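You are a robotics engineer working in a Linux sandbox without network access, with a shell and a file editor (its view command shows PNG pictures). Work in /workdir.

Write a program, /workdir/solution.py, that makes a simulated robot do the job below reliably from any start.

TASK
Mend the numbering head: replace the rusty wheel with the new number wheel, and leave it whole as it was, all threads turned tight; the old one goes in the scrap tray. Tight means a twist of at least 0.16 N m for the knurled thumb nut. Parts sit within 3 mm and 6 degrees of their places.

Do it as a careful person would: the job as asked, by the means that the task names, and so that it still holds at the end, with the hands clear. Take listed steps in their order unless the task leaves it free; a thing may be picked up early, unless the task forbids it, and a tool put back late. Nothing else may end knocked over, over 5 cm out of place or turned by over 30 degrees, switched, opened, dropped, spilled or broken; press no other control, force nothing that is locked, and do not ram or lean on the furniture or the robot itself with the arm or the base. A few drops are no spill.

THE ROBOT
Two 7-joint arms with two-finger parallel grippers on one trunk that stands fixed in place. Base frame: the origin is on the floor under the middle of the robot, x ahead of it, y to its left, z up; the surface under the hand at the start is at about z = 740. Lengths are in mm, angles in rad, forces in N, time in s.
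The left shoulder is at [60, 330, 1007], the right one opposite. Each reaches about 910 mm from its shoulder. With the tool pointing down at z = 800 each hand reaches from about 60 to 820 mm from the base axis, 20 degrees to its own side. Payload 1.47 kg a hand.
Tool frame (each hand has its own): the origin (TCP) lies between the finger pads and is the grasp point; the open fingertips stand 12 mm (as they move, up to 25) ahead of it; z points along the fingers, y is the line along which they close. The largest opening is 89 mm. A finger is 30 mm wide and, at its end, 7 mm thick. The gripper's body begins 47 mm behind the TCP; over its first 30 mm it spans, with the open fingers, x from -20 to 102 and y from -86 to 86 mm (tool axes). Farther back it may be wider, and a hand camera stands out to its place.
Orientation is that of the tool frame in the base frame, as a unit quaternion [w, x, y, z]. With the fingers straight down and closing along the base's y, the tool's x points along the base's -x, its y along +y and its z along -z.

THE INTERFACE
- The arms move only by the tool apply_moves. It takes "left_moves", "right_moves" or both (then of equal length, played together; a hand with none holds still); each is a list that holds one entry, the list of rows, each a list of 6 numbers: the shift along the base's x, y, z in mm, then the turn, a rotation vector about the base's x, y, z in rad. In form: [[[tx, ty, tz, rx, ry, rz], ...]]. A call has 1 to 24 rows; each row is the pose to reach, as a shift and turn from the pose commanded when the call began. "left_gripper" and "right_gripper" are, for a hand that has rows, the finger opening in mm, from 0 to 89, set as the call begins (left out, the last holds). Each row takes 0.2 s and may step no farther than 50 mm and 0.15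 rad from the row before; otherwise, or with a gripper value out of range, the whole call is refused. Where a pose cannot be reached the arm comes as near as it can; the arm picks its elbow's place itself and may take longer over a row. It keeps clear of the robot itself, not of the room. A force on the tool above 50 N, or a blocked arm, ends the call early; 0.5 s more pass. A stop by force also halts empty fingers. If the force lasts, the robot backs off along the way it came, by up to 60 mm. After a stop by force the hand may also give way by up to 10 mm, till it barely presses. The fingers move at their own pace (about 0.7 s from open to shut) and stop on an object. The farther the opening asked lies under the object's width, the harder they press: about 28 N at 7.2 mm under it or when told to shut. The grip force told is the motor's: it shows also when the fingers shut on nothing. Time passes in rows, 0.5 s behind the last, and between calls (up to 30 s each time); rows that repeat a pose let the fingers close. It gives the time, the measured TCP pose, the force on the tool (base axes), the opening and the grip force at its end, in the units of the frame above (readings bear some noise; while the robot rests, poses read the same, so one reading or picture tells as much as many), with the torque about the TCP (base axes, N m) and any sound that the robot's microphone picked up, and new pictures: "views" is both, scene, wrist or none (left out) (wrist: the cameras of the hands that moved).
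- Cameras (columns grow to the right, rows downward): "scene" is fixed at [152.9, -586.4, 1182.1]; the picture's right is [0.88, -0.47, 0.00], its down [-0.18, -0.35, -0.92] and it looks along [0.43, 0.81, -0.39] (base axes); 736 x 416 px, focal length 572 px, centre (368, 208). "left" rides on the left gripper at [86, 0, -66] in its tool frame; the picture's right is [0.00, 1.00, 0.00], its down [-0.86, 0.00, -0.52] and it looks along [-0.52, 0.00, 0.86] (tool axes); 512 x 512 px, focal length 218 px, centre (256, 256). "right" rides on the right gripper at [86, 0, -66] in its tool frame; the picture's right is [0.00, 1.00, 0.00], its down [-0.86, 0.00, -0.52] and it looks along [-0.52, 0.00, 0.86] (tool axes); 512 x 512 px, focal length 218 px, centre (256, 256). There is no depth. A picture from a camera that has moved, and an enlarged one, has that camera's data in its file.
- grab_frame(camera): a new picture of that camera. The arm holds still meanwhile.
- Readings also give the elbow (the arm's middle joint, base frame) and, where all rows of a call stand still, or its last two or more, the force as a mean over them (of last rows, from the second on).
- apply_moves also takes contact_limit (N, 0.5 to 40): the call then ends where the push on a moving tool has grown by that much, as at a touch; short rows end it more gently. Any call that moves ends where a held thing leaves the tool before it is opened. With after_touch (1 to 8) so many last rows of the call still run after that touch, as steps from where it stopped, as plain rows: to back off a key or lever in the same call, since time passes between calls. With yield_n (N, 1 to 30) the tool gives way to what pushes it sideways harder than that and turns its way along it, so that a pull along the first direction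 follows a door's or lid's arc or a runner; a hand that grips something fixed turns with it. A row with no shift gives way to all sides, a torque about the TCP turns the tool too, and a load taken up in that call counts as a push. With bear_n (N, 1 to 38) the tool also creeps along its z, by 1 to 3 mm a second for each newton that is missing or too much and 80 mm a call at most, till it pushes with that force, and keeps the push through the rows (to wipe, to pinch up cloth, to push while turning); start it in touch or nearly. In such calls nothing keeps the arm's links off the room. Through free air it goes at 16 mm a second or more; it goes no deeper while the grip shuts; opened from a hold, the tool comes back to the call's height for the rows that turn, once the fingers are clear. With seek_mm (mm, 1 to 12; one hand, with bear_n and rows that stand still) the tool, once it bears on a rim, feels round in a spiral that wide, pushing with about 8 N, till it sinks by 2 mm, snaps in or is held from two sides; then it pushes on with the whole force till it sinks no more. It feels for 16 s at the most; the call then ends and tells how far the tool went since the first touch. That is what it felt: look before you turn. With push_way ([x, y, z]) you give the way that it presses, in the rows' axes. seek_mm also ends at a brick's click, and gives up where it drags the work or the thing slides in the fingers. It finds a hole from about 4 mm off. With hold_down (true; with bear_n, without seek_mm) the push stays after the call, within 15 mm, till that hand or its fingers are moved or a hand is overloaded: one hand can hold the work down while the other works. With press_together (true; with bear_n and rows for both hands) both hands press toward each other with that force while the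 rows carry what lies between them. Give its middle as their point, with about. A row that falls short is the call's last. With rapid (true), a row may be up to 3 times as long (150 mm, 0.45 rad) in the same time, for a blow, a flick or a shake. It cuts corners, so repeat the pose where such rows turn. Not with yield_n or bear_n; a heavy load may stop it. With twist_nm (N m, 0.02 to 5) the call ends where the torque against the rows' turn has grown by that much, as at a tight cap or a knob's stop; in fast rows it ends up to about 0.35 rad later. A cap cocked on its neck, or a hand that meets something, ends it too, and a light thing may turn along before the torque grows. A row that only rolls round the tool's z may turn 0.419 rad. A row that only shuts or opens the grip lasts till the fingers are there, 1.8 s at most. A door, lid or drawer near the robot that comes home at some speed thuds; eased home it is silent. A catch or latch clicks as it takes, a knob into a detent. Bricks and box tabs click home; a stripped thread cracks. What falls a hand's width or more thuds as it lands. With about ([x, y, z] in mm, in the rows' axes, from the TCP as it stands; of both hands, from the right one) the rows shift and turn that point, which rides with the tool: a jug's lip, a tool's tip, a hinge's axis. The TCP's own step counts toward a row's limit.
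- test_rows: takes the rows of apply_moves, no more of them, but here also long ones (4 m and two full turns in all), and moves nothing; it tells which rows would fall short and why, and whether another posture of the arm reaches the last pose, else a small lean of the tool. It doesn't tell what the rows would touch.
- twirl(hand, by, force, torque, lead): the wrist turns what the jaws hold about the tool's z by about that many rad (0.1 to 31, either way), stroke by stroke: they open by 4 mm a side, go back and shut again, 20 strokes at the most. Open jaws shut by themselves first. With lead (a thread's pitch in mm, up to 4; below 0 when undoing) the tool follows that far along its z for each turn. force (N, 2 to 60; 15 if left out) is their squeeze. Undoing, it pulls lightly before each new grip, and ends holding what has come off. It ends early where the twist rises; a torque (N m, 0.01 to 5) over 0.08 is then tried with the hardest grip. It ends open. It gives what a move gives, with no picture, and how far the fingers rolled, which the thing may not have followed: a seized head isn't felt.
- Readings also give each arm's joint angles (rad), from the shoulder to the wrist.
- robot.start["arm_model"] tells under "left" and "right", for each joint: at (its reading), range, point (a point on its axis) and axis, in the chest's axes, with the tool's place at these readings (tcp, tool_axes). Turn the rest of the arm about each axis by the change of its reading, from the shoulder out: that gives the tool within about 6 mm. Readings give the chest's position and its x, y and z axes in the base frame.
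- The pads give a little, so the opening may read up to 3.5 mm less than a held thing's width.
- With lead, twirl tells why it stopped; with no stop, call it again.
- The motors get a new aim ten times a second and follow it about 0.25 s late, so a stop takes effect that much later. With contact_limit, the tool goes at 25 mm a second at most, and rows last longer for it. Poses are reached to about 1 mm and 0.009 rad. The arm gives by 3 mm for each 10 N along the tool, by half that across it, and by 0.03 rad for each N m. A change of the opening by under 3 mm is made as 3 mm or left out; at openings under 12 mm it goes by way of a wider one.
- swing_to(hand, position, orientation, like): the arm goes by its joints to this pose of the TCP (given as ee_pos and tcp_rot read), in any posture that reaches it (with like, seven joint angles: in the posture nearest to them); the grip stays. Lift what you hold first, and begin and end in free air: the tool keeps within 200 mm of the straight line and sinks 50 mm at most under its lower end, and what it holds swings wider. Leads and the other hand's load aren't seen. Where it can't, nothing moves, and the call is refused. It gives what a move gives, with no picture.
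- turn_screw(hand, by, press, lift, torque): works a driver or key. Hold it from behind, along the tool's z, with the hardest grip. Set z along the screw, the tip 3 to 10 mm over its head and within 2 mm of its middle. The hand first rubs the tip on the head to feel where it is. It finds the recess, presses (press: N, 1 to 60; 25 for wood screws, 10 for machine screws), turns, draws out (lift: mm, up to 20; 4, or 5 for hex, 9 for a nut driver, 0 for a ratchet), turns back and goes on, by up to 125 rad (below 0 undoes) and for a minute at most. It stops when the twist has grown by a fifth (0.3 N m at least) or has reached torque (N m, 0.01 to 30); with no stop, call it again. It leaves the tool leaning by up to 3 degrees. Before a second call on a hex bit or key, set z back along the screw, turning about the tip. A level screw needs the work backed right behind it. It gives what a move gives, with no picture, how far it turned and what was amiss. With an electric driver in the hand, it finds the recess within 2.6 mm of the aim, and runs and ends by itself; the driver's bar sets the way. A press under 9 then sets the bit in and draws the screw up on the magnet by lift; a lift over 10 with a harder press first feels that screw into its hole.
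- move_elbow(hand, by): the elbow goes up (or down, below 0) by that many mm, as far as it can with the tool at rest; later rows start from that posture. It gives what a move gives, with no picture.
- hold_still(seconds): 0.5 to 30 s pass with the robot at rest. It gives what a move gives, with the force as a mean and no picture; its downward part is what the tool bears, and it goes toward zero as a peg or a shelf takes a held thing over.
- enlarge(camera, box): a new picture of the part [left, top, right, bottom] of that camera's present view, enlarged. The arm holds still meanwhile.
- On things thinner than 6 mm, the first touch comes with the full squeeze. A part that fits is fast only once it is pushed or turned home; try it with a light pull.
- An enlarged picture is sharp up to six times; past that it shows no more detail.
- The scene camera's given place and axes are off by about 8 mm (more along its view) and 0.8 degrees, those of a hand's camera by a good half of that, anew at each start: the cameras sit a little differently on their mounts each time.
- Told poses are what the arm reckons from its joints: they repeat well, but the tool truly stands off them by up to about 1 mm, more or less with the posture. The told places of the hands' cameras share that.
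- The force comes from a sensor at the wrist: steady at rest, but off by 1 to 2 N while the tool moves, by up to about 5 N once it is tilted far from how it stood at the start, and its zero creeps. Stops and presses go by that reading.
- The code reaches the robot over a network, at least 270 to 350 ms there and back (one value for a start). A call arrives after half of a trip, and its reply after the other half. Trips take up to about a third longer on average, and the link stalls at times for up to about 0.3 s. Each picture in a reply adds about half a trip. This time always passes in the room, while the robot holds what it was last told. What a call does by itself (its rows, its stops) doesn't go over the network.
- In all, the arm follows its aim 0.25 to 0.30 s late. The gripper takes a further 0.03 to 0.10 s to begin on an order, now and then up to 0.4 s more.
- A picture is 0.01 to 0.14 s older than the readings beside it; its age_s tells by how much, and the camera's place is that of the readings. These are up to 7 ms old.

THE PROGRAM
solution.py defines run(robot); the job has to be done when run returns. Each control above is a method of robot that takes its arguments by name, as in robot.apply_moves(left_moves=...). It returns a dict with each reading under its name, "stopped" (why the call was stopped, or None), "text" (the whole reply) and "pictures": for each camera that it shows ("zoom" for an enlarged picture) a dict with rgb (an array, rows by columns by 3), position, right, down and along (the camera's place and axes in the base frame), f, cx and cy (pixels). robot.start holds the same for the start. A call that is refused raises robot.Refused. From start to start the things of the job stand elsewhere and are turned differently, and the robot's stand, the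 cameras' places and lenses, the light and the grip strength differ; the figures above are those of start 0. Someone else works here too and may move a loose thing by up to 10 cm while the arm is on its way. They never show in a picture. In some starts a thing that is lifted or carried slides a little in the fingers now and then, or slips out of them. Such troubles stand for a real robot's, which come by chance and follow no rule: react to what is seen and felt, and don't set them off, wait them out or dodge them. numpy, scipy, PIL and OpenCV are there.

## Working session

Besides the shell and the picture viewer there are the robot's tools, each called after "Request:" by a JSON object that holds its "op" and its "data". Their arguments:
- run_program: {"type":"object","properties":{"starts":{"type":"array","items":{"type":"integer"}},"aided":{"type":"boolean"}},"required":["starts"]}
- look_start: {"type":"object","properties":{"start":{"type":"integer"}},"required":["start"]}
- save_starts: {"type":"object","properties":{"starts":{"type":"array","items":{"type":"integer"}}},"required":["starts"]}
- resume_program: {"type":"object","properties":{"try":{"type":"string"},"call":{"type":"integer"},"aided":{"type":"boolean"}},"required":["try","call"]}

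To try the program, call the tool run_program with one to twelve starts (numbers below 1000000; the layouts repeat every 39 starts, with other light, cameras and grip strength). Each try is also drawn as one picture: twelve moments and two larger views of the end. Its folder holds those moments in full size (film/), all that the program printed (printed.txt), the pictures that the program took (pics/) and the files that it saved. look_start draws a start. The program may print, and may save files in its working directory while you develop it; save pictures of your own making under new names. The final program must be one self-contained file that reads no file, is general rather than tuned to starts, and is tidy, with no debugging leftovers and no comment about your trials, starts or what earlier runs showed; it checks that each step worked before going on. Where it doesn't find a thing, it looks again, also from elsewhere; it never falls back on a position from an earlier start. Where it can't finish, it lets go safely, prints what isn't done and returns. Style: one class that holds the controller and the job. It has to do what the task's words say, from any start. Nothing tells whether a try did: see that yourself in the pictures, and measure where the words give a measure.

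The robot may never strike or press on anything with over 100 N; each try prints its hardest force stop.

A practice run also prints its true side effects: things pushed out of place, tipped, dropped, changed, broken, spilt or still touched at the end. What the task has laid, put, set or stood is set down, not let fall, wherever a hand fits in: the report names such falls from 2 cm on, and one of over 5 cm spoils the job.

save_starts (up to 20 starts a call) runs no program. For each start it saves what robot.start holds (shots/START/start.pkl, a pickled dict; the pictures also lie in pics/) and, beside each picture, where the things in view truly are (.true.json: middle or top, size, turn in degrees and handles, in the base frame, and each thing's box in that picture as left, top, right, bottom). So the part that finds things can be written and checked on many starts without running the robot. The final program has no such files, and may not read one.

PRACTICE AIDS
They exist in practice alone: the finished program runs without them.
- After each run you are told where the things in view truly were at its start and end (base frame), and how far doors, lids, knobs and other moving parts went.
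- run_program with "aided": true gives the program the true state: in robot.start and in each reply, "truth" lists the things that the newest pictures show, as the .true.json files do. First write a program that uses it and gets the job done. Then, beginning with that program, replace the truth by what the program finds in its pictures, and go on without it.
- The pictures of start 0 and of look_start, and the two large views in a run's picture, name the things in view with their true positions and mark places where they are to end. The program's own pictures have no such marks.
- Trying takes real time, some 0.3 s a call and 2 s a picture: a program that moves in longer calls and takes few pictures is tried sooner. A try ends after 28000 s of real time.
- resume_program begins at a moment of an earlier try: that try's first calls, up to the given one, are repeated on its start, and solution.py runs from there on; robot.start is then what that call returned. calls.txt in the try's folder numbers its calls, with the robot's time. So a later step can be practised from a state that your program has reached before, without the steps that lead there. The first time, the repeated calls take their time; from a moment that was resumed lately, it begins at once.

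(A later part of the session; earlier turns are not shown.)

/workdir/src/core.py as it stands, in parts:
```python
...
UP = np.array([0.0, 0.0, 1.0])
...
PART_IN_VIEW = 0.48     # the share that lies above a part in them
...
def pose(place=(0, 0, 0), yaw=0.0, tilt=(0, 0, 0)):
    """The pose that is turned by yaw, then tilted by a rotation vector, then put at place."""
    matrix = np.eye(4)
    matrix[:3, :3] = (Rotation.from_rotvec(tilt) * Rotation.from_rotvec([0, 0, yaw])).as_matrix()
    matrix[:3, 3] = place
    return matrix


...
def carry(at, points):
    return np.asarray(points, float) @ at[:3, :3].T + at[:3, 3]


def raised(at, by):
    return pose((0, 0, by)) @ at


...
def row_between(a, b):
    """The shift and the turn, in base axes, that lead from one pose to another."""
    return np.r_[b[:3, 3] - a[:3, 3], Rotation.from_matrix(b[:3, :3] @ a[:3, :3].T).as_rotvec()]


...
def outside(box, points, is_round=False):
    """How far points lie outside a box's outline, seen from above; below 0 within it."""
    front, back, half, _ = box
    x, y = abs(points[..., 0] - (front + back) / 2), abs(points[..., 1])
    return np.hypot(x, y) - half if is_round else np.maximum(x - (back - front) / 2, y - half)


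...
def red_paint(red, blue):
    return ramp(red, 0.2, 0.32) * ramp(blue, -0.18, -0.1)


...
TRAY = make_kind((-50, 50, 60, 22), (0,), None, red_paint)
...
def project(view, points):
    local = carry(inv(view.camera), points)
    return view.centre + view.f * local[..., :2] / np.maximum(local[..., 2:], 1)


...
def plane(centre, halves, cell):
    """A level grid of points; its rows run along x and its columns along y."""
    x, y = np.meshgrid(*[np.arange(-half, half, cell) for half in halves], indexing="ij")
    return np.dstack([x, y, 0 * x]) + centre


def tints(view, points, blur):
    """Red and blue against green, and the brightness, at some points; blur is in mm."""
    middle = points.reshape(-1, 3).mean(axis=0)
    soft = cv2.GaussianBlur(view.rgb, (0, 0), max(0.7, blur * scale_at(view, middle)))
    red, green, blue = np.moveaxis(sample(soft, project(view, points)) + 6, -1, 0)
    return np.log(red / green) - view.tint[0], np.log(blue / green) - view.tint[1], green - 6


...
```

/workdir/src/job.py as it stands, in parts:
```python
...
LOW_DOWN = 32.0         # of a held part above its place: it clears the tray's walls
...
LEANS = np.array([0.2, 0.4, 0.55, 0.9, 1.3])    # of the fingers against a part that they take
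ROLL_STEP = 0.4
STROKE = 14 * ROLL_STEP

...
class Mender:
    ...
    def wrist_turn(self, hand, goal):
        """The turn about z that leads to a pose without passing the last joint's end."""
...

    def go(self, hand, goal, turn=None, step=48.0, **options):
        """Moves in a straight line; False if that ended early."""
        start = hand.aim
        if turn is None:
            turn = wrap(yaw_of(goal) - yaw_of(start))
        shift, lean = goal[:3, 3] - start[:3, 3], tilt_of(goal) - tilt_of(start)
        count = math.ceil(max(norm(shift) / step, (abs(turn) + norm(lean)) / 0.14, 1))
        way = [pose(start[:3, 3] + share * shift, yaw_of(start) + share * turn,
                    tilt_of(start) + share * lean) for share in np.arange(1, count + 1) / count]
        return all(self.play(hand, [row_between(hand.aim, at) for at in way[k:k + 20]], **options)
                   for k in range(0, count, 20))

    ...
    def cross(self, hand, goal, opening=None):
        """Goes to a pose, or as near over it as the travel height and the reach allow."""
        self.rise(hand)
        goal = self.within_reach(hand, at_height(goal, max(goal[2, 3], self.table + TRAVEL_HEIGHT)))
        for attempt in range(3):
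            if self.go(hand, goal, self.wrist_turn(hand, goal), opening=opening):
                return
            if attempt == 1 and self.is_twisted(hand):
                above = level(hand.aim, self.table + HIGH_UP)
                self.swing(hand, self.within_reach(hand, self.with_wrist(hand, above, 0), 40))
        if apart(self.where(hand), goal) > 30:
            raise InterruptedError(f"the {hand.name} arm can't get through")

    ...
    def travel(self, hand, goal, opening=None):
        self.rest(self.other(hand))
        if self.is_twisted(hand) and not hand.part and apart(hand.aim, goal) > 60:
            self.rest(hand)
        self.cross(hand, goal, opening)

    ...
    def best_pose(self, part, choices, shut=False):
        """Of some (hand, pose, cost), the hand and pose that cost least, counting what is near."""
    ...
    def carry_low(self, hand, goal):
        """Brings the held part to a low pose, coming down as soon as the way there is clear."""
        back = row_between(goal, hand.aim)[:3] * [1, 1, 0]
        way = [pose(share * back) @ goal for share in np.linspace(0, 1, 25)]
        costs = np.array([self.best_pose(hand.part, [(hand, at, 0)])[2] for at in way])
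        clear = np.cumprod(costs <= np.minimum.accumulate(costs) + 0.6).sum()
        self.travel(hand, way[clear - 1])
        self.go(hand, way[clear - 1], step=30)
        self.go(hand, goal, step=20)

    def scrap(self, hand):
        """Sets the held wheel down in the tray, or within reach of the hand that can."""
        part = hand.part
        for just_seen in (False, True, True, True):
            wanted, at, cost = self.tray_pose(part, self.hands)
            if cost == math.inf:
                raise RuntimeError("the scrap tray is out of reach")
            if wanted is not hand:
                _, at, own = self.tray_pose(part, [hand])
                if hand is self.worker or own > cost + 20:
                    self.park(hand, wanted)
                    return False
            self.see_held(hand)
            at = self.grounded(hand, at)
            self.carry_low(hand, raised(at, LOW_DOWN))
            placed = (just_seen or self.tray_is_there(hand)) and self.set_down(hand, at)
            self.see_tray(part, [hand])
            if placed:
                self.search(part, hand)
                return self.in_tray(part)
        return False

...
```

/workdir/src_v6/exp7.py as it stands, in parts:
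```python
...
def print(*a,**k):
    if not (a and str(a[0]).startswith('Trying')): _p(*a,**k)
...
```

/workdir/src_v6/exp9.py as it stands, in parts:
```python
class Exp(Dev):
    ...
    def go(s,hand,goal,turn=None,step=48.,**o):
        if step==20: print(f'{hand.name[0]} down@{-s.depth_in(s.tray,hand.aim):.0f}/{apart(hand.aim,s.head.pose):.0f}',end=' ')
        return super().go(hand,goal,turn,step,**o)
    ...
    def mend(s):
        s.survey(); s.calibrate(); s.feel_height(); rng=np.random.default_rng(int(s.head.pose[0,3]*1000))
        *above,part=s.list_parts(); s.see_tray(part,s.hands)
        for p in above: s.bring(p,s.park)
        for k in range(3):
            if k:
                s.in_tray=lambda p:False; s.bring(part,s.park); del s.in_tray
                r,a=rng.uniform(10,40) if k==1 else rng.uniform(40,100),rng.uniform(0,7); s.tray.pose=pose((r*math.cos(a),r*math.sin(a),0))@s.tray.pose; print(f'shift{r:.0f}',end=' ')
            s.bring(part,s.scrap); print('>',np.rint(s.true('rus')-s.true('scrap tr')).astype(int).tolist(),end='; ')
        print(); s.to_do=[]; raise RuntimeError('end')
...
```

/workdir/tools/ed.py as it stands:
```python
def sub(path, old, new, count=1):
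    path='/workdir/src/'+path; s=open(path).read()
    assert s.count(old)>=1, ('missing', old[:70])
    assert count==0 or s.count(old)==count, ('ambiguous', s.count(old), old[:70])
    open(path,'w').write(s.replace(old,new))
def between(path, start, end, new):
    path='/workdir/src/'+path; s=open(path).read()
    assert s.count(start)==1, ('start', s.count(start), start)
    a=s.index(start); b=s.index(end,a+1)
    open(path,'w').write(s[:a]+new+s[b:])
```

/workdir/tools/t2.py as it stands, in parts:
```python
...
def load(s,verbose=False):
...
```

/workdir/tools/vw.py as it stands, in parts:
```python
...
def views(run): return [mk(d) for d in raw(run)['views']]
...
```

Request:
{"op": "run_program", "data": {"starts": [195047,195048,195049,195050,195051,195052,195053,195054,195055,195056,195057,195058]}}

```text
start 195047: the program ran to its end; ended at 549 s after 279 calls; force stops 0; side effects: none; picture: runs/047_start195047/film.png
truly, at the start (base frame, mm): numbering head stand middle [682.0, -52.0, 796.0], turned -108.0 degrees; number wheel middle [674.0, -50.0, 778.0], turned -108.0 degrees; number wheel middle [674.0, -50.0, 790.0], turned -108.0 degrees; number wheel middle [674.0, -50.0, 802.0], turned -108.0 degrees; new number wheel middle [552.0, -229.0, 746.0], turned -18.0 degrees; number wheel middle [674.0, -50.0, 826.0], turned -108.0 degrees; end plate middle [689.0, -54.0, 836.0], turned -108.0 degrees; knurled thumb nut middle [674.0, -50.0, 849.0], turned -108.0 degrees; rusty wheel middle [674.0, -50.0, 814.0], turned -108.0 degrees; scrap top [615.0, 108.0, 744.0], turned -82.0 degrees; scrap tray middle [615.0, 108.0, 751.0], turned -82.0 degrees
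truly, at the end (base frame, mm): numbering head stand middle [682.0, -52.0, 796.0], turned -108.0 degrees; number wheel middle [674.0, -50.0, 778.0], turned -108.0 degrees; number wheel middle [674.0, -50.0, 790.0], turned -108.0 degrees; number wheel middle [674.0, -50.0, 802.0], turned -108.0 degrees; new number wheel middle [674.0, -49.0, 814.0], turned -108.0 degrees; number wheel middle [675.0, -49.0, 826.0], turned -108.0 degrees; end plate middle [689.0, -55.0, 836.0], turned -108.0 degrees; knurled thumb nut middle [674.0, -50.0, 849.0], turned 22.0 degrees; rusty wheel middle [616.0, 110.0, 750.0], turned -98.0 degrees; scrap top [615.0, 108.0, 744.0], turned -82.0 degrees
Setback: the thumb nut is no longer where it was seen.
The head is mended and its nut is tight; the rusty wheel is in the scrap tray.

start 195048: the program ran to its end; ended at 598 s after 301 calls; force stops 0; side effects: none; picture: runs/047_start195048/film.png
truly, at the start (base frame, mm): numbering head stand middle [563.0, -16.0, 796.0], turned -68.0 degrees; number wheel middle [556.0, -19.0, 778.0], turned -68.0 degrees; number wheel middle [556.0, -19.0, 790.0], turned -68.0 degrees; number wheel middle [556.0, -19.0, 802.0], turned -68.0 degrees; new number wheel middle [589.0, -269.0, 746.0], turned 57.0 degrees; number wheel middle [556.0, -19.0, 826.0], turned -68.0 degrees; end plate middle [570.0, -13.0, 836.0], turned -68.0 degrees; knurled thumb nut middle [556.0, -19.0, 849.0], turned -68.0 degrees; rusty wheel middle [556.0, -19.0, 814.0], turned -68.0 degrees; scrap top [665.0, 154.0, 744.0], turned -98.0 degrees; numbering head leaflet middle [775.0, -190.0, 873.0], turned -92.0 degrees
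truly, at the end (base frame, mm): numbering head stand middle [563.0, -16.0, 796.0], turned -68.0 degrees; number wheel middle [556.0, -19.0, 778.0], turned -68.0 degrees; number wheel middle [556.0, -19.0, 790.0], turned -68.0 degrees; number wheel middle [556.0, -19.0, 802.0], turned -68.0 degrees; new number wheel middle [556.0, -19.0, 814.0], turned -68.0 degrees; number wheel middle [556.0, -19.0, 826.0], turned -68.0 degrees; end plate middle [570.0, -14.0, 836.0], turned -68.0 degrees; knurled thumb nut middle [556.0, -19.0, 849.0], turned -58.0 degrees; rusty wheel middle [667.0, 155.0, 750.0], turned -52.0 degrees; scrap top [665.0, 154.0, 744.0], turned -98.0 degrees
Setback: the number wheel is no longer where it was seen.
The head is mended and its nut is tight; the rusty wheel is in the scrap tray.

start 195049: the program ran to its end; ended at 593 s after 292 calls; force stops 0; side effects: none; picture: runs/047_start195049/film.png
truly, at the start (base frame, mm): numbering head stand middle [604.0, -83.0, 796.0], turned -70.0 degrees; number wheel middle [597.0, -85.0, 778.0], turned -70.0 degrees; number wheel middle [597.0, -85.0, 790.0], turned -70.0 degrees; number wheel middle [597.0, -85.0, 802.0], turned -70.0 degrees; new number wheel middle [664.0, -209.0, 746.0], turned 61.0 degrees; number wheel middle [597.0, -85.0, 826.0], turned -70.0 degrees; end plate middle [611.0, -80.0, 836.0], turned -70.0 degrees; knurled thumb nut middle [597.0, -85.0, 849.0], turned -70.0 degrees; rusty wheel middle [597.0, -85.0, 814.0], turned -70.0 degrees; scrap top [626.0, 183.0, 744.0], turned -87.0 degrees; scrap tray middle [626.0, 183.0, 751.0], turned -87.0 degrees
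truly, at the end (base frame, mm): numbering head stand middle [604.0, -83.0, 796.0], turned -70.0 degrees; number wheel middle [597.0, -85.0, 778.0], turned -70.0 degrees; number wheel middle [597.0, -85.0, 790.0], turned -70.0 degrees; number wheel middle [597.0, -85.0, 802.0], turned -70.0 degrees; new number wheel middle [597.0, -85.0, 814.0], turned -70.0 degrees; number wheel middle [597.0, -86.0, 826.0], turned -70.0 degrees; end plate middle [611.0, -80.0, 836.0], turned -70.0 degrees; knurled thumb nut middle [597.0, -85.0, 849.0], turned -71.0 degrees; rusty wheel middle [629.0, 183.0, 750.0], turned -103.0 degrees; scrap top [626.0, 183.0, 744.0], turned -87.0 degrees
The head is mended and its nut is tight; the rusty wheel is in the scrap tray.

start 195050: the program ran to its end; ended at 523 s after 269 calls; force stops 0; side effects: none; picture: runs/047_start195050/film.png
truly, at the start (base frame, mm): numbering head stand middle [612.0, 427.0, 796.0], turned 1.0 degrees; number wheel middle [612.0, 419.0, 778.0], turned 1.0 degrees; number wheel middle [612.0, 419.0, 790.0], turned 1.0 degrees; number wheel middle [612.0, 419.0, 802.0], turned 1.0 degrees; new number wheel middle [560.0, 86.0, 746.0], turned 13.0 degrees; number wheel middle [612.0, 419.0, 826.0], turned 1.0 degrees; end plate middle [612.0, 434.0, 836.0], turned 1.0 degrees; knurled thumb nut middle [612.0, 419.0, 849.0], turned 1.0 degrees; rusty wheel middle [612.0, 419.0, 814.0], turned 1.0 degrees; scrap top [549.0, 636.0, 744.0], turned -76.0 degrees; scrap tray middle [549.0, 636.0, 751.0], turned -76.0 degrees
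truly, at the end (base frame, mm): numbering head stand middle [612.0, 427.0, 796.0], turned 1.0 degrees; number wheel middle [612.0, 419.0, 778.0], turned 1.0 degrees; number wheel middle [612.0, 419.0, 790.0], turned 1.0 degrees; number wheel middle [612.0, 419.0, 802.0], turned 1.0 degrees; new number wheel middle [613.0, 419.0, 814.0], turned 0.0 degrees; number wheel middle [613.0, 419.0, 826.0], turned 1.0 degrees; end plate middle [613.0, 435.0, 836.0], turned 1.0 degrees; knurled thumb nut middle [612.0, 419.0, 849.0], turned -58.0 degrees; rusty wheel middle [548.0, 639.0, 750.0], turned 93.0 degrees; scrap top [549.0, 636.0, 744.0], turned -76.0 degrees; scrap tray middle [549.0, 636.0, 751.0], turned -76.0 degrees
The head is mended and its nut is tight; the rusty wheel is in the scrap tray.

start 195051: the program ran to its end; ended at 651 s after 316 calls; force stops 0; side effects: none; picture: runs/047_start195051/film.png
truly, at the start (base frame, mm): numbering head stand middle [548.0, -62.0, 796.0], turned -163.0 degrees; number wheel middle [546.0, -54.0, 778.0], turned -163.0 degrees; number wheel middle [546.0, -54.0, 790.0], turned -163.0 degrees; number wheel middle [546.0, -54.0, 802.0], turned -163.0 degrees; new number wheel middle [633.0, -316.0, 746.0], turned 26.0 degrees; number wheel middle [546.0, -54.0, 826.0], turned -163.0 degrees; end plate middle [551.0, -68.0, 836.0], turned -163.0 degrees; knurled thumb nut middle [546.0, -54.0, 849.0], turned -163.0 degrees; rusty wheel middle [546.0, -54.0, 814.0], turned -163.0 degrees; scrap top [705.0, 140.0, 744.0], turned -100.0 degrees; scrap tray middle [705.0, 140.0, 751.0], turned -100.0 degrees
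truly, at the end (base frame, mm): numbering head stand middle [549.0, -62.0, 796.0], turned -163.0 degrees; number wheel middle [546.0, -54.0, 778.0], turned -163.0 degrees; number wheel middle [546.0, -54.0, 790.0], turned -163.0 degrees; number wheel middle [546.0, -54.0, 802.0], turned -163.0 degrees; new number wheel middle [546.0, -54.0, 814.0], turned -163.0 degrees; number wheel middle [547.0, -54.0, 826.0], turned -163.0 degrees; end plate middle [551.0, -68.0, 836.0], turned -163.0 degrees; knurled thumb nut middle [546.0, -54.0, 849.0], turned 15.0 degrees; rusty wheel middle [707.0, 140.0, 750.0], turned 164.0 degrees; scrap top [706.0, 139.0, 744.0], turned -100.0 degrees
Setback: the new wheel slipped from the fingers.
The head is mended and its nut is tight; the rusty wheel is in the scrap tray.

start 195052: the program ran to its end; ended at 562 s after 285 calls; force stops 0; side effects: none; picture: runs/047_start195052/film.png
truly, at the start (base frame, mm): numbering head stand middle [571.0, -3.0, 796.0], turned -97.0 degrees; number wheel middle [563.0, -3.0, 778.0], turned -97.0 degrees; number wheel middle [563.0, -3.0, 790.0], turned -97.0 degrees; number wheel middle [563.0, -3.0, 802.0], turned -97.0 degrees; new number wheel middle [624.0, -242.0, 746.0], turned 18.0 degrees; number wheel middle [563.0, -3.0, 826.0], turned -97.0 degrees; end plate middle [578.0, -4.0, 836.0], turned -97.0 degrees; knurled thumb nut middle [563.0, -3.0, 849.0], turned -97.0 degrees; rusty wheel middle [563.0, -3.0, 814.0], turned -97.0 degrees; scrap top [743.0, 203.0, 744.0], turned -93.0 degrees; scrap tray middle [743.0, 203.0, 751.0], turned -93.0 degrees
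truly, at the end (base frame, mm): numbering head stand middle [571.0, -3.0, 796.0], turned -97.0 degrees; number wheel middle [563.0, -3.0, 778.0], turned -97.0 degrees; number wheel middle [563.0, -2.0, 790.0], turned -97.0 degrees; number wheel middle [563.0, -3.0, 802.0], turned -97.0 degrees; new number wheel middle [563.0, -3.0, 814.0], turned -97.0 degrees; number wheel middle [563.0, -2.0, 826.0], turned -97.0 degrees; end plate middle [578.0, -5.0, 836.0], turned -97.0 degrees; knurled thumb nut middle [563.0, -2.0, 849.0], turned -76.0 degrees; rusty wheel middle [744.0, 203.0, 750.0], turned -83.0 degrees; scrap top [743.0, 203.0, 744.0], turned -93.0 degrees
Setback: the new wheel is no longer where it was seen.
The head is mended and its nut is tight; the rusty wheel is in the scrap tray.

start 195053: the program ran to its end; ended at 508 s after 262 calls; force stops 0; side effects: nh worn was dropped, not set down; picture: runs/047_start195053/film.png
truly, at the start (base frame, mm): numbering head stand middle [646.0, -58.0, 796.0], turned -107.0 degrees; number wheel middle [638.0, -55.0, 778.0], turned -107.0 degrees; number wheel middle [638.0, -55.0, 790.0], turned -107.0 degrees; number wheel middle [638.0, -55.0, 802.0], turned -107.0 degrees; new number wheel middle [653.0, -305.0, 746.0], turned 91.0 degrees; number wheel middle [638.0, -55.0, 826.0], turned -107.0 degrees; end plate middle [652.0, -60.0, 836.0], turned -107.0 degrees; knurled thumb nut middle [638.0, -55.0, 849.0], turned -107.0 degrees; rusty wheel middle [638.0, -55.0, 814.0], turned -107.0 degrees; scrap top [569.0, 160.0, 744.0], turned -90.0 degrees; scrap tray middle [569.0, 160.0, 751.0], turned -90.0 degrees
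truly, at the end (base frame, mm): numbering head stand middle [645.0, -58.0, 796.0], turned -107.0 degrees; number wheel middle [638.0, -55.0, 778.0], turned -107.0 degrees; number wheel middle [638.0, -55.0, 790.0], turned -107.0 degrees; number wheel middle [638.0, -55.0, 802.0], turned -107.0 degrees; new number wheel middle [638.0, -55.0, 814.0], turned -107.0 degrees; number wheel middle [638.0, -55.0, 826.0], turned -107.0 degrees; end plate middle [653.0, -59.0, 836.0], turned -107.0 degrees; knurled thumb nut middle [638.0, -55.0, 849.0], turned -32.0 degrees; rusty wheel middle [590.0, 131.0, 750.0], turned -111.0 degrees; scrap top [569.0, 161.0, 744.0], turned -89.0 degrees
Setback: the rusty wheel slipped from the fingers.
The rusty wheel has fallen into the tray, and stays there.
The head is mended and its nut is tight; the rusty wheel is in the scrap tray.

start 195054: the program ran to its end; ended at 620 s after 296 calls; force stops 0; side effects: none; picture: runs/047_start195054/film.png
truly, at the start (base frame, mm): numbering head stand middle [665.0, -94.0, 796.0], turned -85.0 degrees; number wheel middle [657.0, -94.0, 778.0], turned -85.0 degrees; number wheel middle [657.0, -94.0, 790.0], turned -85.0 degrees; number wheel middle [657.0, -94.0, 802.0], turned -85.0 degrees; new number wheel middle [550.0, -283.0, 746.0], turned 100.0 degrees; number wheel middle [657.0, -94.0, 826.0], turned -85.0 degrees; end plate middle [672.0, -93.0, 836.0], turned -85.0 degrees; knurled thumb nut middle [657.0, -94.0, 849.0], turned -85.0 degrees; rusty wheel middle [657.0, -94.0, 814.0], turned -85.0 degrees; scrap top [697.0, 211.0, 744.0], turned -100.0 degrees; scrap tray middle [697.0, 211.0, 751.0], turned -100.0 degrees
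truly, at the end (base frame, mm): numbering head stand middle [665.0, -94.0, 796.0], turned -85.0 degrees; number wheel middle [657.0, -94.0, 778.0], turned -85.0 degrees; number wheel middle [657.0, -94.0, 790.0], turned -85.0 degrees; number wheel middle [657.0, -94.0, 802.0], turned -85.0 degrees; new number wheel middle [657.0, -94.0, 814.0], turned -85.0 degrees; number wheel middle [657.0, -94.0, 826.0], turned -85.0 degrees; end plate middle [672.0, -93.0, 836.0], turned -84.0 degrees; knurled thumb nut middle [657.0, -94.0, 849.0], turned 5.0 degrees; rusty wheel middle [700.0, 211.0, 750.0], turned -124.0 degrees; scrap top [697.0, 211.0, 744.0], turned -100.0 degrees
The head is mended and its nut is tight; the rusty wheel is in the scrap tray.

start 195055: the program ran to its end; ended at 603 s after 293 calls; force stops 0; side effects: none; picture: runs/047_start195055/film.png
truly, at the start (base frame, mm): numbering head stand middle [701.0, 193.0, 796.0], turned -48.0 degrees; number wheel middle [695.0, 188.0, 778.0], turned -48.0 degrees; number wheel middle [695.0, 188.0, 790.0], turned -48.0 degrees; number wheel middle [695.0, 188.0, 802.0], turned -48.0 degrees; new number wheel middle [755.0, -30.0, 746.0], turned -154.0 degrees; number wheel middle [695.0, 188.0, 826.0], turned -48.0 degrees; end plate middle [706.0, 198.0, 836.0], turned -48.0 degrees; knurled thumb nut middle [695.0, 188.0, 849.0], turned -48.0 degrees; rusty wheel middle [695.0, 188.0, 814.0], turned -48.0 degrees; scrap top [653.0, 373.0, 744.0], turned -81.0 degrees; scrap tray middle [653.0, 373.0, 751.0], turned -81.0 degrees
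truly, at the end (base frame, mm): numbering head stand middle [701.0, 193.0, 796.0], turned -48.0 degrees; number wheel middle [695.0, 188.0, 778.0], turned -48.0 degrees; number wheel middle [695.0, 188.0, 790.0], turned -48.0 degrees; number wheel middle [695.0, 188.0, 802.0], turned -48.0 degrees; new number wheel middle [695.0, 188.0, 814.0], turned -47.0 degrees; number wheel middle [695.0, 188.0, 826.0], turned -48.0 degrees; end plate middle [706.0, 197.0, 836.0], turned -47.0 degrees; knurled thumb nut middle [695.0, 188.0, 849.0], turned -72.0 degrees; rusty wheel middle [655.0, 375.0, 750.0], turned -67.0 degrees; scrap top [653.0, 373.0, 744.0], turned -81.0 degrees; scrap tray middle [653.0, 373.0, 751.0], turned -81.0 degrees
Setback: the new wheel is no longer where it was seen.
The head is mended and its nut is tight; the rusty wheel is in the scrap tray.

start 195056: the program ran to its end; ended at 576 s after 288 calls; force stops 0; side effects: none; picture: runs/047_start195056/film.png
truly, at the start (base frame, mm): numbering head stand middle [686.0, -20.0, 796.0], turned -111.0 degrees; number wheel middle [678.0, -17.0, 778.0], turned -111.0 degrees; number wheel middle [678.0, -17.0, 790.0], turned -111.0 degrees; number wheel middle [678.0, -17.0, 802.0], turned -111.0 degrees; new number wheel middle [536.0, -148.0, 746.0], turned -35.0 degrees; number wheel middle [678.0, -17.0, 826.0], turned -111.0 degrees; end plate middle [692.0, -23.0, 836.0], turned -111.0 degrees; knurled thumb nut middle [678.0, -17.0, 849.0], turned -111.0 degrees; rusty wheel middle [678.0, -17.0, 814.0], turned -111.0 degrees; scrap top [640.0, 203.0, 744.0], turned -91.0 degrees
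truly, at the end (base frame, mm): numbering head stand middle [686.0, -20.0, 796.0], turned -111.0 degrees; number wheel middle [678.0, -17.0, 778.0], turned -111.0 degrees; number wheel middle [678.0, -17.0, 790.0], turned -111.0 degrees; number wheel middle [678.0, -17.0, 802.0], turned -111.0 degrees; new number wheel middle [678.0, -17.0, 814.0], turned -111.0 degrees; number wheel middle [678.0, -17.0, 826.0], turned -111.0 degrees; end plate middle [692.0, -23.0, 836.0], turned -111.0 degrees; knurled thumb nut middle [678.0, -17.0, 849.0], turned -5.0 degrees; rusty wheel middle [642.0, 203.0, 750.0], turned -150.0 degrees; scrap top [640.0, 203.0, 744.0], turned -91.0 degrees
The head is mended and its nut is tight; the rusty wheel is in the scrap tray.

start 195057: the program ran to its end; ended at 520 s after 276 calls; force stops 0; side effects: none; picture: runs/047_start195057/film.png
truly, at the start (base frame, mm): numbering head stand middle [456.0, 34.0, 796.0], turned -53.0 degrees; number wheel middle [449.0, 29.0, 778.0], turned -53.0 degrees; number wheel middle [449.0, 29.0, 790.0], turned -53.0 degrees; number wheel middle [449.0, 29.0, 802.0], turned -53.0 degrees; new number wheel middle [522.0, -197.0, 746.0], turned 9.0 degrees; number wheel middle [449.0, 29.0, 826.0], turned -53.0 degrees; end plate middle [461.0, 38.0, 836.0], turned -53.0 degrees; knurled thumb nut middle [449.0, 29.0, 849.0], turned -53.0 degrees; rusty wheel middle [449.0, 29.0, 814.0], turned -53.0 degrees; scrap top [631.0, 137.0, 744.0], turned -97.0 degrees; scrap tray middle [631.0, 137.0, 751.0], turned -97.0 degrees
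truly, at the end (base frame, mm): numbering head stand middle [456.0, 34.0, 796.0], turned -53.0 degrees; number wheel middle [449.0, 29.0, 778.0], turned -53.0 degrees; number wheel middle [449.0, 29.0, 790.0], turned -53.0 degrees; number wheel middle [449.0, 29.0, 802.0], turned -53.0 degrees; new number wheel middle [450.0, 29.0, 814.0], turned -53.0 degrees; number wheel middle [450.0, 29.0, 826.0], turned -53.0 degrees; end plate middle [461.0, 38.0, 836.0], turned -53.0 degrees; knurled thumb nut middle [449.0, 29.0, 849.0], turned -109.0 degrees; rusty wheel middle [634.0, 138.0, 750.0], turned -83.0 degrees; scrap top [631.0, 137.0, 744.0], turned -97.0 degrees
Setback: the new wheel is no longer where it was seen.
The head is mended and its nut is tight; the rusty wheel is in the scrap tray.

start 195058: the program ran to its end; ended at 596 s after 302 calls; force stops 0; side effects: none; picture: runs/047_start195058/film.png
truly, at the start (base frame, mm): numbering head stand middle [611.0, -26.0, 796.0], turned -66.0 degrees; number wheel middle [604.0, -29.0, 778.0], turned -66.0 degrees; number wheel middle [604.0, -29.0, 790.0], turned -66.0 degrees; number wheel middle [604.0, -29.0, 802.0], turned -66.0 degrees; new number wheel middle [633.0, -236.0, 746.0], turned 123.0 degrees; number wheel middle [604.0, -29.0, 826.0], turned -66.0 degrees; end plate middle [618.0, -23.0, 836.0], turned -66.0 degrees; knurled thumb nut middle [604.0, -29.0, 849.0], turned -66.0 degrees; rusty wheel middle [604.0, -29.0, 814.0], turned -66.0 degrees; scrap top [589.0, 184.0, 744.0], turned -88.0 degrees; scrap tray middle [589.0, 184.0, 751.0], turned -88.0 degrees
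truly, at the end (base frame, mm): numbering head stand middle [611.0, -26.0, 796.0], turned -66.0 degrees; number wheel middle [604.0, -29.0, 778.0], turned -66.0 degrees; number wheel middle [604.0, -29.0, 790.0], turned -66.0 degrees; number wheel middle [604.0, -29.0, 802.0], turned -66.0 degrees; new number wheel middle [604.0, -29.0, 814.0], turned -66.0 degrees; number wheel middle [604.0, -29.0, 826.0], turned -66.0 degrees; end plate middle [618.0, -24.0, 836.0], turned -66.0 degrees; knurled thumb nut middle [604.0, -29.0, 849.0], turned -76.0 degrees; rusty wheel middle [592.0, 185.0, 750.0], turned -103.0 degrees; scrap top [589.0, 184.0, 744.0], turned -88.0 degrees
The head is mended and its nut is tight; the rusty wheel is in the scrap tray.
```

```bash
cd /workdir; sed -n 118,140p runs/047_start195053/calls.txt | awk '{printf "%s | ", $0} NR%4==0{print ""}'; cat > solution.py <<'E'
def run(robot):
    s=robot.start; print(s['stopped'], s['left_ee_pos'], s['right_ee_pos'], s['left_tcp_rot'], s['left_opening'], s['right_opening'])
    raise SystemExit('probe')
E
```

```text
118 220.5 s apply_moves | 119 222.3 s apply_moves | 120 222.8 s enlarge | 121 225.0 s apply_moves | 
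122 227.4 s apply_moves | 123 230.4 s apply_moves | 124 230.7 s grab_frame | 125 231.5 s enlarge | 
126 232.0 s grab_frame | 127 232.6 s enlarge | 128 236.2 s apply_moves | 129 236.5 s grab_frame | 
130 237.0 s enlarge | 131 240.0 s apply_moves | 132 245.6 s apply_moves | 133 245.9 s enlarge | 
134 248.1 s apply_moves | 135 250.9 s apply_moves | 136 256.5 s apply_moves | 137 256.8 s enlarge | 
138 258.2 s apply_moves | 139 259.8 s apply_moves | 140 261.6 s apply_moves | 
```

Request:
{"op": "resume_program", "data": {"try": "047_start195053", "call": 121, "aided": true}}

```text
start 195053: the program crashed; ended at 225 s after 0 calls; force stops 0; side effects: nh worn was dropped, not set down; picture: runs/048_start195053/film.png
truly, at the start (base frame, mm): numbering head stand middle [646.0, -58.0, 796.0], turned -107.0 degrees; number wheel middle [638.0, -55.0, 778.0], turned -107.0 degrees; number wheel middle [638.0, -55.0, 790.0], turned -107.0 degrees; number wheel middle [638.0, -55.0, 802.0], turned -107.0 degrees; new number wheel middle [653.0, -305.0, 746.0], turned 91.0 degrees; number wheel middle [638.0, -55.0, 826.0], turned -107.0 degrees; end plate middle [652.0, -60.0, 836.0], turned -107.0 degrees; knurled thumb nut middle [638.0, -55.0, 849.0], turned -107.0 degrees; rusty wheel middle [638.0, -55.0, 814.0], turned -107.0 degrees; scrap top [569.0, 160.0, 744.0], turned -90.0 degrees; scrap tray middle [569.0, 160.0, 751.0], turned -90.0 degrees
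truly, at the end (base frame, mm): numbering head stand middle [645.0, -58.0, 796.0], turned -107.0 degrees; number wheel middle [638.0, -55.0, 778.0], turned -107.0 degrees; number wheel middle [638.0, -55.0, 790.0], turned -107.0 degrees; number wheel middle [638.0, -55.0, 802.0], turned -107.0 degrees; new number wheel middle [653.0, -305.0, 746.0], turned 91.0 degrees; number wheel middle [489.0, -100.0, 746.0], turned -111.0 degrees; end plate middle [511.0, -5.0, 744.0], turned -95.0 degrees; knurled thumb nut middle [596.0, -200.0, 748.0], turned -59.0 degrees; rusty wheel middle [590.0, 131.0, 750.0], turned -111.0 degrees; scrap top [569.0, 161.0, 744.0], turned -89.0 degrees; scrap tray middle [569.0, 161.0, 751.0], turned -89.0 degrees; numbering head leaflet middle [895.0, -51.0, 873.0], turned -100.0 degrees
stopped in row 3 (right hand): the held thing left the tool; the commanded pose is now the measured one [440.0, 460.4, 1078.9] [597.7, 71.8, 904.7] [0.0, -0.467, 0.884, -0.002] 88.8 0.0
probe
```

```bash
cd /workdir && python3 - <<'E'
import sys; sys.path.insert(0,'tools')
from ed import sub, between
between('job.py','''        back = row_between(goal, hand.aim)[:3] * [1, 1, 0]
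''','''    def scrap(self, hand):''','''        back = row_between(goal, hand.aim)[:3] * [1, 1, 0]
        way = [pose(share * back) @ raised(goal, LOW_DOWN / 2) for share in np.linspace(0, 1, 40)]
        costs = np.array([self.best_pose(hand.part, [(hand, at, 0)])[2] for at in way])
        clear = np.cumprod(costs <= np.minimum.accumulate(costs) + 0.6).sum()
        self.travel(hand, way[clear - 1])
        self.go(hand, way[clear - 1], step=30)
        self.go(hand, goal, step=CARRY_STEP)

''')
sub('job.py','''ROLL_STEP = 0.4
''','''FREE_STEP = 48.0        # how far an empty hand goes in one row
CARRY_STEP = 16.0       # the same with a part
ROLL_STEP = 0.4
''')
sub('job.py','turn=None, step=48.0,','turn=None, step=FREE_STEP,')
sub('job.py','''        for attempt in range(3):
            if self.go(hand, goal, self.wrist_turn(hand, goal), opening=opening):''','''        step = CARRY_STEP if hand.part else FREE_STEP
        for attempt in range(3):
            if self.go(hand, goal, self.wrist_turn(hand, goal), step, opening=opening):''')
E
sed -i 's/if step==20:/if step==16 and turn is None:/; s/for k in range(3):/for k in range(1):/' src/exp9.py
python3 tools/build.py dev exp9
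```

```text
(no output)
```

Request:
{"op": "run_program", "data": {"starts": [14,8,34,37], "aided": true}}

```text
start 14: the program ran to its end; ended at 314 s after 160 calls; force stops 0; side effects: none; picture: runs/049_start14/film.png
truly, at the start (base frame, mm): numbering head stand middle [646.0, -58.0, 796.0], turned -107.0 degrees; number wheel middle [638.0, -55.0, 778.0], turned -107.0 degrees; number wheel middle [638.0, -55.0, 790.0], turned -107.0 degrees; number wheel middle [638.0, -55.0, 802.0], turned -107.0 degrees; new number wheel middle [653.0, -305.0, 746.0], turned 91.0 degrees; number wheel middle [638.0, -55.0, 826.0], turned -107.0 degrees; end plate middle [652.0, -60.0, 836.0], turned -107.0 degrees; knurled thumb nut middle [638.0, -55.0, 849.0], turned -107.0 degrees; rusty wheel middle [638.0, -55.0, 814.0], turned -107.0 degrees; scrap top [569.0, 160.0, 744.0], turned -90.0 degrees; scrap tray middle [569.0, 160.0, 751.0], turned -90.0 degrees
truly, at the end (base frame, mm): numbering head stand middle [645.0, -58.0, 796.0], turned -107.0 degrees; new number wheel middle [653.0, -305.0, 746.0], turned 91.0 degrees; number wheel middle [448.0, 64.0, 746.0], turned -87.0 degrees; end plate middle [506.0, -124.0, 744.0], turned -103.0 degrees; knurled thumb nut middle [491.0, -21.0, 748.0], turned -38.0 degrees; rusty wheel middle [572.0, 160.0, 750.0], turned -72.0 degrees; scrap top [569.0, 160.0, 744.0], turned -90.0 degrees
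Setback: the end plate slipped from the fingers.
Setback: the end plate is no longer where it was seen.
r down@50/110 0.95 > [3, 0, -1]; 
Stopped: end. Not done: .
182s end plate slipped; 208s end plate GONE

start 8: the program ran to its end; ended at 257 s after 138 calls; force stops 0; side effects: none; picture: runs/049_start8/film.png
truly, at the start (base frame, mm): numbering head stand middle [682.0, -52.0, 796.0], turned -108.0 degrees; number wheel middle [674.0, -50.0, 778.0], turned -108.0 degrees; number wheel middle [674.0, -50.0, 790.0], turned -108.0 degrees; number wheel middle [674.0, -50.0, 802.0], turned -108.0 degrees; new number wheel middle [552.0, -229.0, 746.0], turned -18.0 degrees; number wheel middle [674.0, -50.0, 826.0], turned -108.0 degrees; end plate middle [689.0, -54.0, 836.0], turned -108.0 degrees; knurled thumb nut middle [674.0, -50.0, 849.0], turned -108.0 degrees; rusty wheel middle [674.0, -50.0, 814.0], turned -108.0 degrees; scrap top [615.0, 108.0, 744.0], turned -82.0 degrees; scrap tray middle [615.0, 108.0, 751.0], turned -82.0 degrees
truly, at the end (base frame, mm): numbering head stand middle [682.0, -52.0, 796.0], turned -108.0 degrees; number wheel middle [674.0, -50.0, 778.0], turned -108.0 degrees; number wheel middle [674.0, -50.0, 790.0], turned -108.0 degrees; number wheel middle [674.0, -50.0, 802.0], turned -108.0 degrees; new number wheel middle [552.0, -229.0, 746.0], turned -18.0 degrees; number wheel middle [495.0, 60.0, 746.0], turned -97.0 degrees; end plate middle [548.0, -128.0, 744.0], turned -107.0 degrees; knurled thumb nut middle [525.0, -27.0, 748.0], turned -40.0 degrees; rusty wheel middle [618.0, 110.0, 750.0], turned -98.0 degrees; scrap top [615.0, 108.0, 744.0], turned -82.0 degrees
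r down@-0/108 0.94 > [3, 2, -1]; 
Stopped: end. Not done: .

start 34: the program ran to its end; ended at 300 s after 155 calls; force stops 0; side effects: none; picture: runs/049_start34/film.png
truly, at the start (base frame, mm): numbering head stand middle [607.0, 1.0, 796.0], turned -121.0 degrees; number wheel middle [600.0, 5.0, 778.0], turned -121.0 degrees; number wheel middle [600.0, 5.0, 790.0], turned -121.0 degrees; number wheel middle [600.0, 5.0, 802.0], turned -121.0 degrees; new number wheel middle [600.0, -199.0, 746.0], turned 74.0 degrees; number wheel middle [600.0, 5.0, 826.0], turned -121.0 degrees; end plate middle [613.0, -3.0, 836.0], turned -121.0 degrees; knurled thumb nut middle [600.0, 5.0, 849.0], turned -121.0 degrees; rusty wheel middle [600.0, 5.0, 814.0], turned -121.0 degrees; scrap top [658.0, 166.0, 744.0], turned -95.0 degrees; scrap tray middle [658.0, 166.0, 751.0], turned -95.0 degrees; numbering head leaflet middle [835.0, -245.0, 873.0], turned -98.0 degrees
truly, at the end (base frame, mm): numbering head stand middle [607.0, 1.0, 796.0], turned -121.0 degrees; number wheel middle [600.0, 5.0, 778.0], turned -121.0 degrees; number wheel middle [600.0, 5.0, 790.0], turned -121.0 degrees; number wheel middle [600.0, 5.0, 802.0], turned -121.0 degrees; new number wheel middle [600.0, -199.0, 746.0], turned 74.0 degrees; number wheel middle [447.0, -31.0, 746.0], turned -114.0 degrees; end plate middle [490.0, 88.0, 744.0], turned -105.0 degrees; knurled thumb nut middle [519.0, -123.0, 748.0], turned -54.0 degrees; rusty wheel middle [659.0, 166.0, 750.0], turned -156.0 degrees; scrap top [658.0, 166.0, 744.0], turned -95.0 degrees
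l down@12/94 0.96 > [1, 0, -1]; 
Stopped: end. Not done: .

start 37: the program ran to its end; ended at 289 s after 153 calls; force stops 0; side effects: none; picture: runs/049_start37/film.png
truly, at the start (base frame, mm): numbering head stand middle [682.0, -310.0, 796.0], turned 178.0 degrees; number wheel middle [682.0, -302.0, 778.0], turned 178.0 degrees; number wheel middle [682.0, -302.0, 790.0], turned 178.0 degrees; number wheel middle [682.0, -302.0, 802.0], turned 178.0 degrees; new number wheel middle [714.0, -484.0, 746.0], turned -131.0 degrees; number wheel middle [682.0, -302.0, 826.0], turned 178.0 degrees; end plate middle [681.0, -317.0, 836.0], turned 178.0 degrees; knurled thumb nut middle [682.0, -302.0, 849.0], turned 178.0 degrees; rusty wheel middle [682.0, -302.0, 814.0], turned 178.0 degrees; scrap top [740.0, -61.0, 744.0], turned -104.0 degrees; scrap tray middle [740.0, -61.0, 751.0], turned -104.0 degrees
truly, at the end (base frame, mm): numbering head stand middle [682.0, -310.0, 796.0], turned 178.0 degrees; number wheel middle [682.0, -302.0, 778.0], turned 178.0 degrees; number wheel middle [682.0, -302.0, 790.0], turned 178.0 degrees; number wheel middle [682.0, -302.0, 802.0], turned 178.0 degrees; new number wheel middle [714.0, -484.0, 746.0], turned -131.0 degrees; number wheel middle [533.0, -356.0, 746.0], turned 172.0 degrees; end plate middle [616.0, -173.0, 744.0], turned -167.0 degrees; knurled thumb nut middle [535.0, -263.0, 748.0], turned -104.0 degrees; rusty wheel middle [721.0, -68.0, 750.0], turned -123.0 degrees; scrap top [740.0, -61.0, 744.0], turned -104.0 degrees
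r down@91/97 0.79 r down@-19/228 > [-19, -7, -1]; 
Stopped: end. Not done: .
```

```bash
cd /workdir && tools/keep.sh 045 >/dev/null; tools/keep.sh 049 >/dev/null; python3 - <<'E'
import sys,glob,pickle; sys.path.insert(0,'src')
from core import *
rng=np.random.default_rng(0)
def score(view,at,band):
    points=plane(TRAY.box[3]*UP,(80,90),4); placed=carry(at,points); out=outside(TRAY.box,points)
    column,row=np.moveaxis(project(view,placed)/len(view.rgb),-1,0)
    shown=(0<column)&(column<1)&(0<row)&(row<PART_IN_VIEW)&(abs(out)>band)
    t=(red_paint(*tints(view,placed,1)[:2])>0.5)==(out<0)
    return t[shown].sum()/max(shown.sum(),1)
R={b:[[],[],[]] for b in(-1,6,8,10)}
for f in sorted(glob.glob('data/r/04[59]_*/views.pkl')):
    V=[v for v in pickle.load(open(f,'rb'))['views'] if v['stack'].endswith('scrap>tray_is_there')]
    v=V[0]; rgb=cv2.imdecode(np.frombuffer(v['jpg'],np.uint8),1)[...,::-1].astype(np.float32)
    view=Record(rgb=rgb,camera=v['camera'],tint=v['tint'],f=v['f'],centre=v['centre'])
    t=[t for t in v['truth'] if t['name']=='scrap tray'][0]; at=pose((*t['centre'][:2],740),math.radians(t['yaw']+90))
    for b in R:
        for k,r in enumerate((3,25,60)):
            R[b][k]+=[score(view,pose((r*math.cos(a),r*math.sin(a),0))@at,b) for a in np.arange(8)*math.tau/8]
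    print(f.split('/')[2],[round(score(view,at,b),2) for b in R],end='; ')
print()
for b in R: print(b,[np.percentile(x,[0,10,50,90,100]).round(2).tolist() for x in R[b]])
E
```

```text
045_0 [np.float64(0.95), np.float64(1.0), np.float64(1.0), np.float64(1.0)]; 045_1 [np.float64(0.99), np.float64(1.0), np.float64(1.0), np.float64(1.0)]; 045_12 [np.float64(0.99), np.float64(1.0), np.float64(1.0), np.float64(1.0)]; 045_2 [np.float64(0.95), np.float64(1.0), np.float64(1.0), np.float64(1.0)]; 045_28 [np.float64(0.98), np.float64(1.0), np.float64(1.0), np.float64(1.0)]; 045_30 [np.float64(0.95), np.float64(1.0), np.float64(1.0), np.float64(1.0)]; 045_33 [np.float64(0.95), np.float64(1.0), np.float64(1.0), np.float64(1.0)]; 045_34 [np.float64(0.99), np.float64(1.0), np.float64(1.0), np.float64(1.0)]; 049_14 [np.float64(0.98), np.float64(1.0), np.float64(1.0), np.float64(1.0)]; 049_34 [np.float64(0.99), np.float64(1.0), np.float64(1.0), np.float64(1.0)]; 049_37 [np.float64(0.91), np.float64(1.0), np.float64(1.0), np.float64(1.0)]; 049_8 [np.float64(0.92), np.float64(1.0), np.float64(1.0), np.float64(1.0)]; 
-1 [[0.86, 0.9, 0.96, 0.99, 1.0], [0.36, 0.52, 0.78, 0.84, 0.9], [0.0, 0.0, 0.56, 0.71, 0.84]]
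6 [[0.97, 1.0, 1.0, 1.0, 1.0], [0.41, 0.57, 0.86, 0.91, 0.97], [0.0, 0.0, 0.58, 0.78, 0.84]]
8 [[0.97, 1.0, 1.0, 1.0, 1.0], [0.41, 0.57, 0.86, 0.91, 0.97], [0.0, 0.0, 0.58, 0.78, 0.84]]
10 [[1.0, 1.0, 1.0, 1.0, 1.0], [0.44, 0.61, 0.89, 0.95, 0.99], [0.0, 0.0, 0.58, 0.8, 0.88]]
```

```bash
cd /workdir && python3 - <<'E'
import sys; sys.path.insert(0,'tools')
from ed import sub, between
between('job.py','''        placed = carry(self.tray.pose, points)
''','''    def carry_low(''','''        placed, beyond = carry(self.tray.pose, points), outside(TRAY.box, points)
        column, row = np.moveaxis(project(view, placed) / len(view.rgb), -1, 0)
        telling = (0 < column) & (column < 1) & (0 < row) & (row < PART_IN_VIEW) & (abs(beyond) > 6)
        tallies = (red_paint(*tints(view, placed, 1)[:2]) > 0.5) == (beyond < 0)
        return tallies[telling].sum() > 0.93 * telling.sum()

''')
E
python3 tools/build.py final && python3 tools/lint.py | tail -1; awk 'length>100' solution.py | wc -l; cp solution.py final_e.py; rm -rf src_v7; cp -r src src_v7
```

```text
undefined []
0
```

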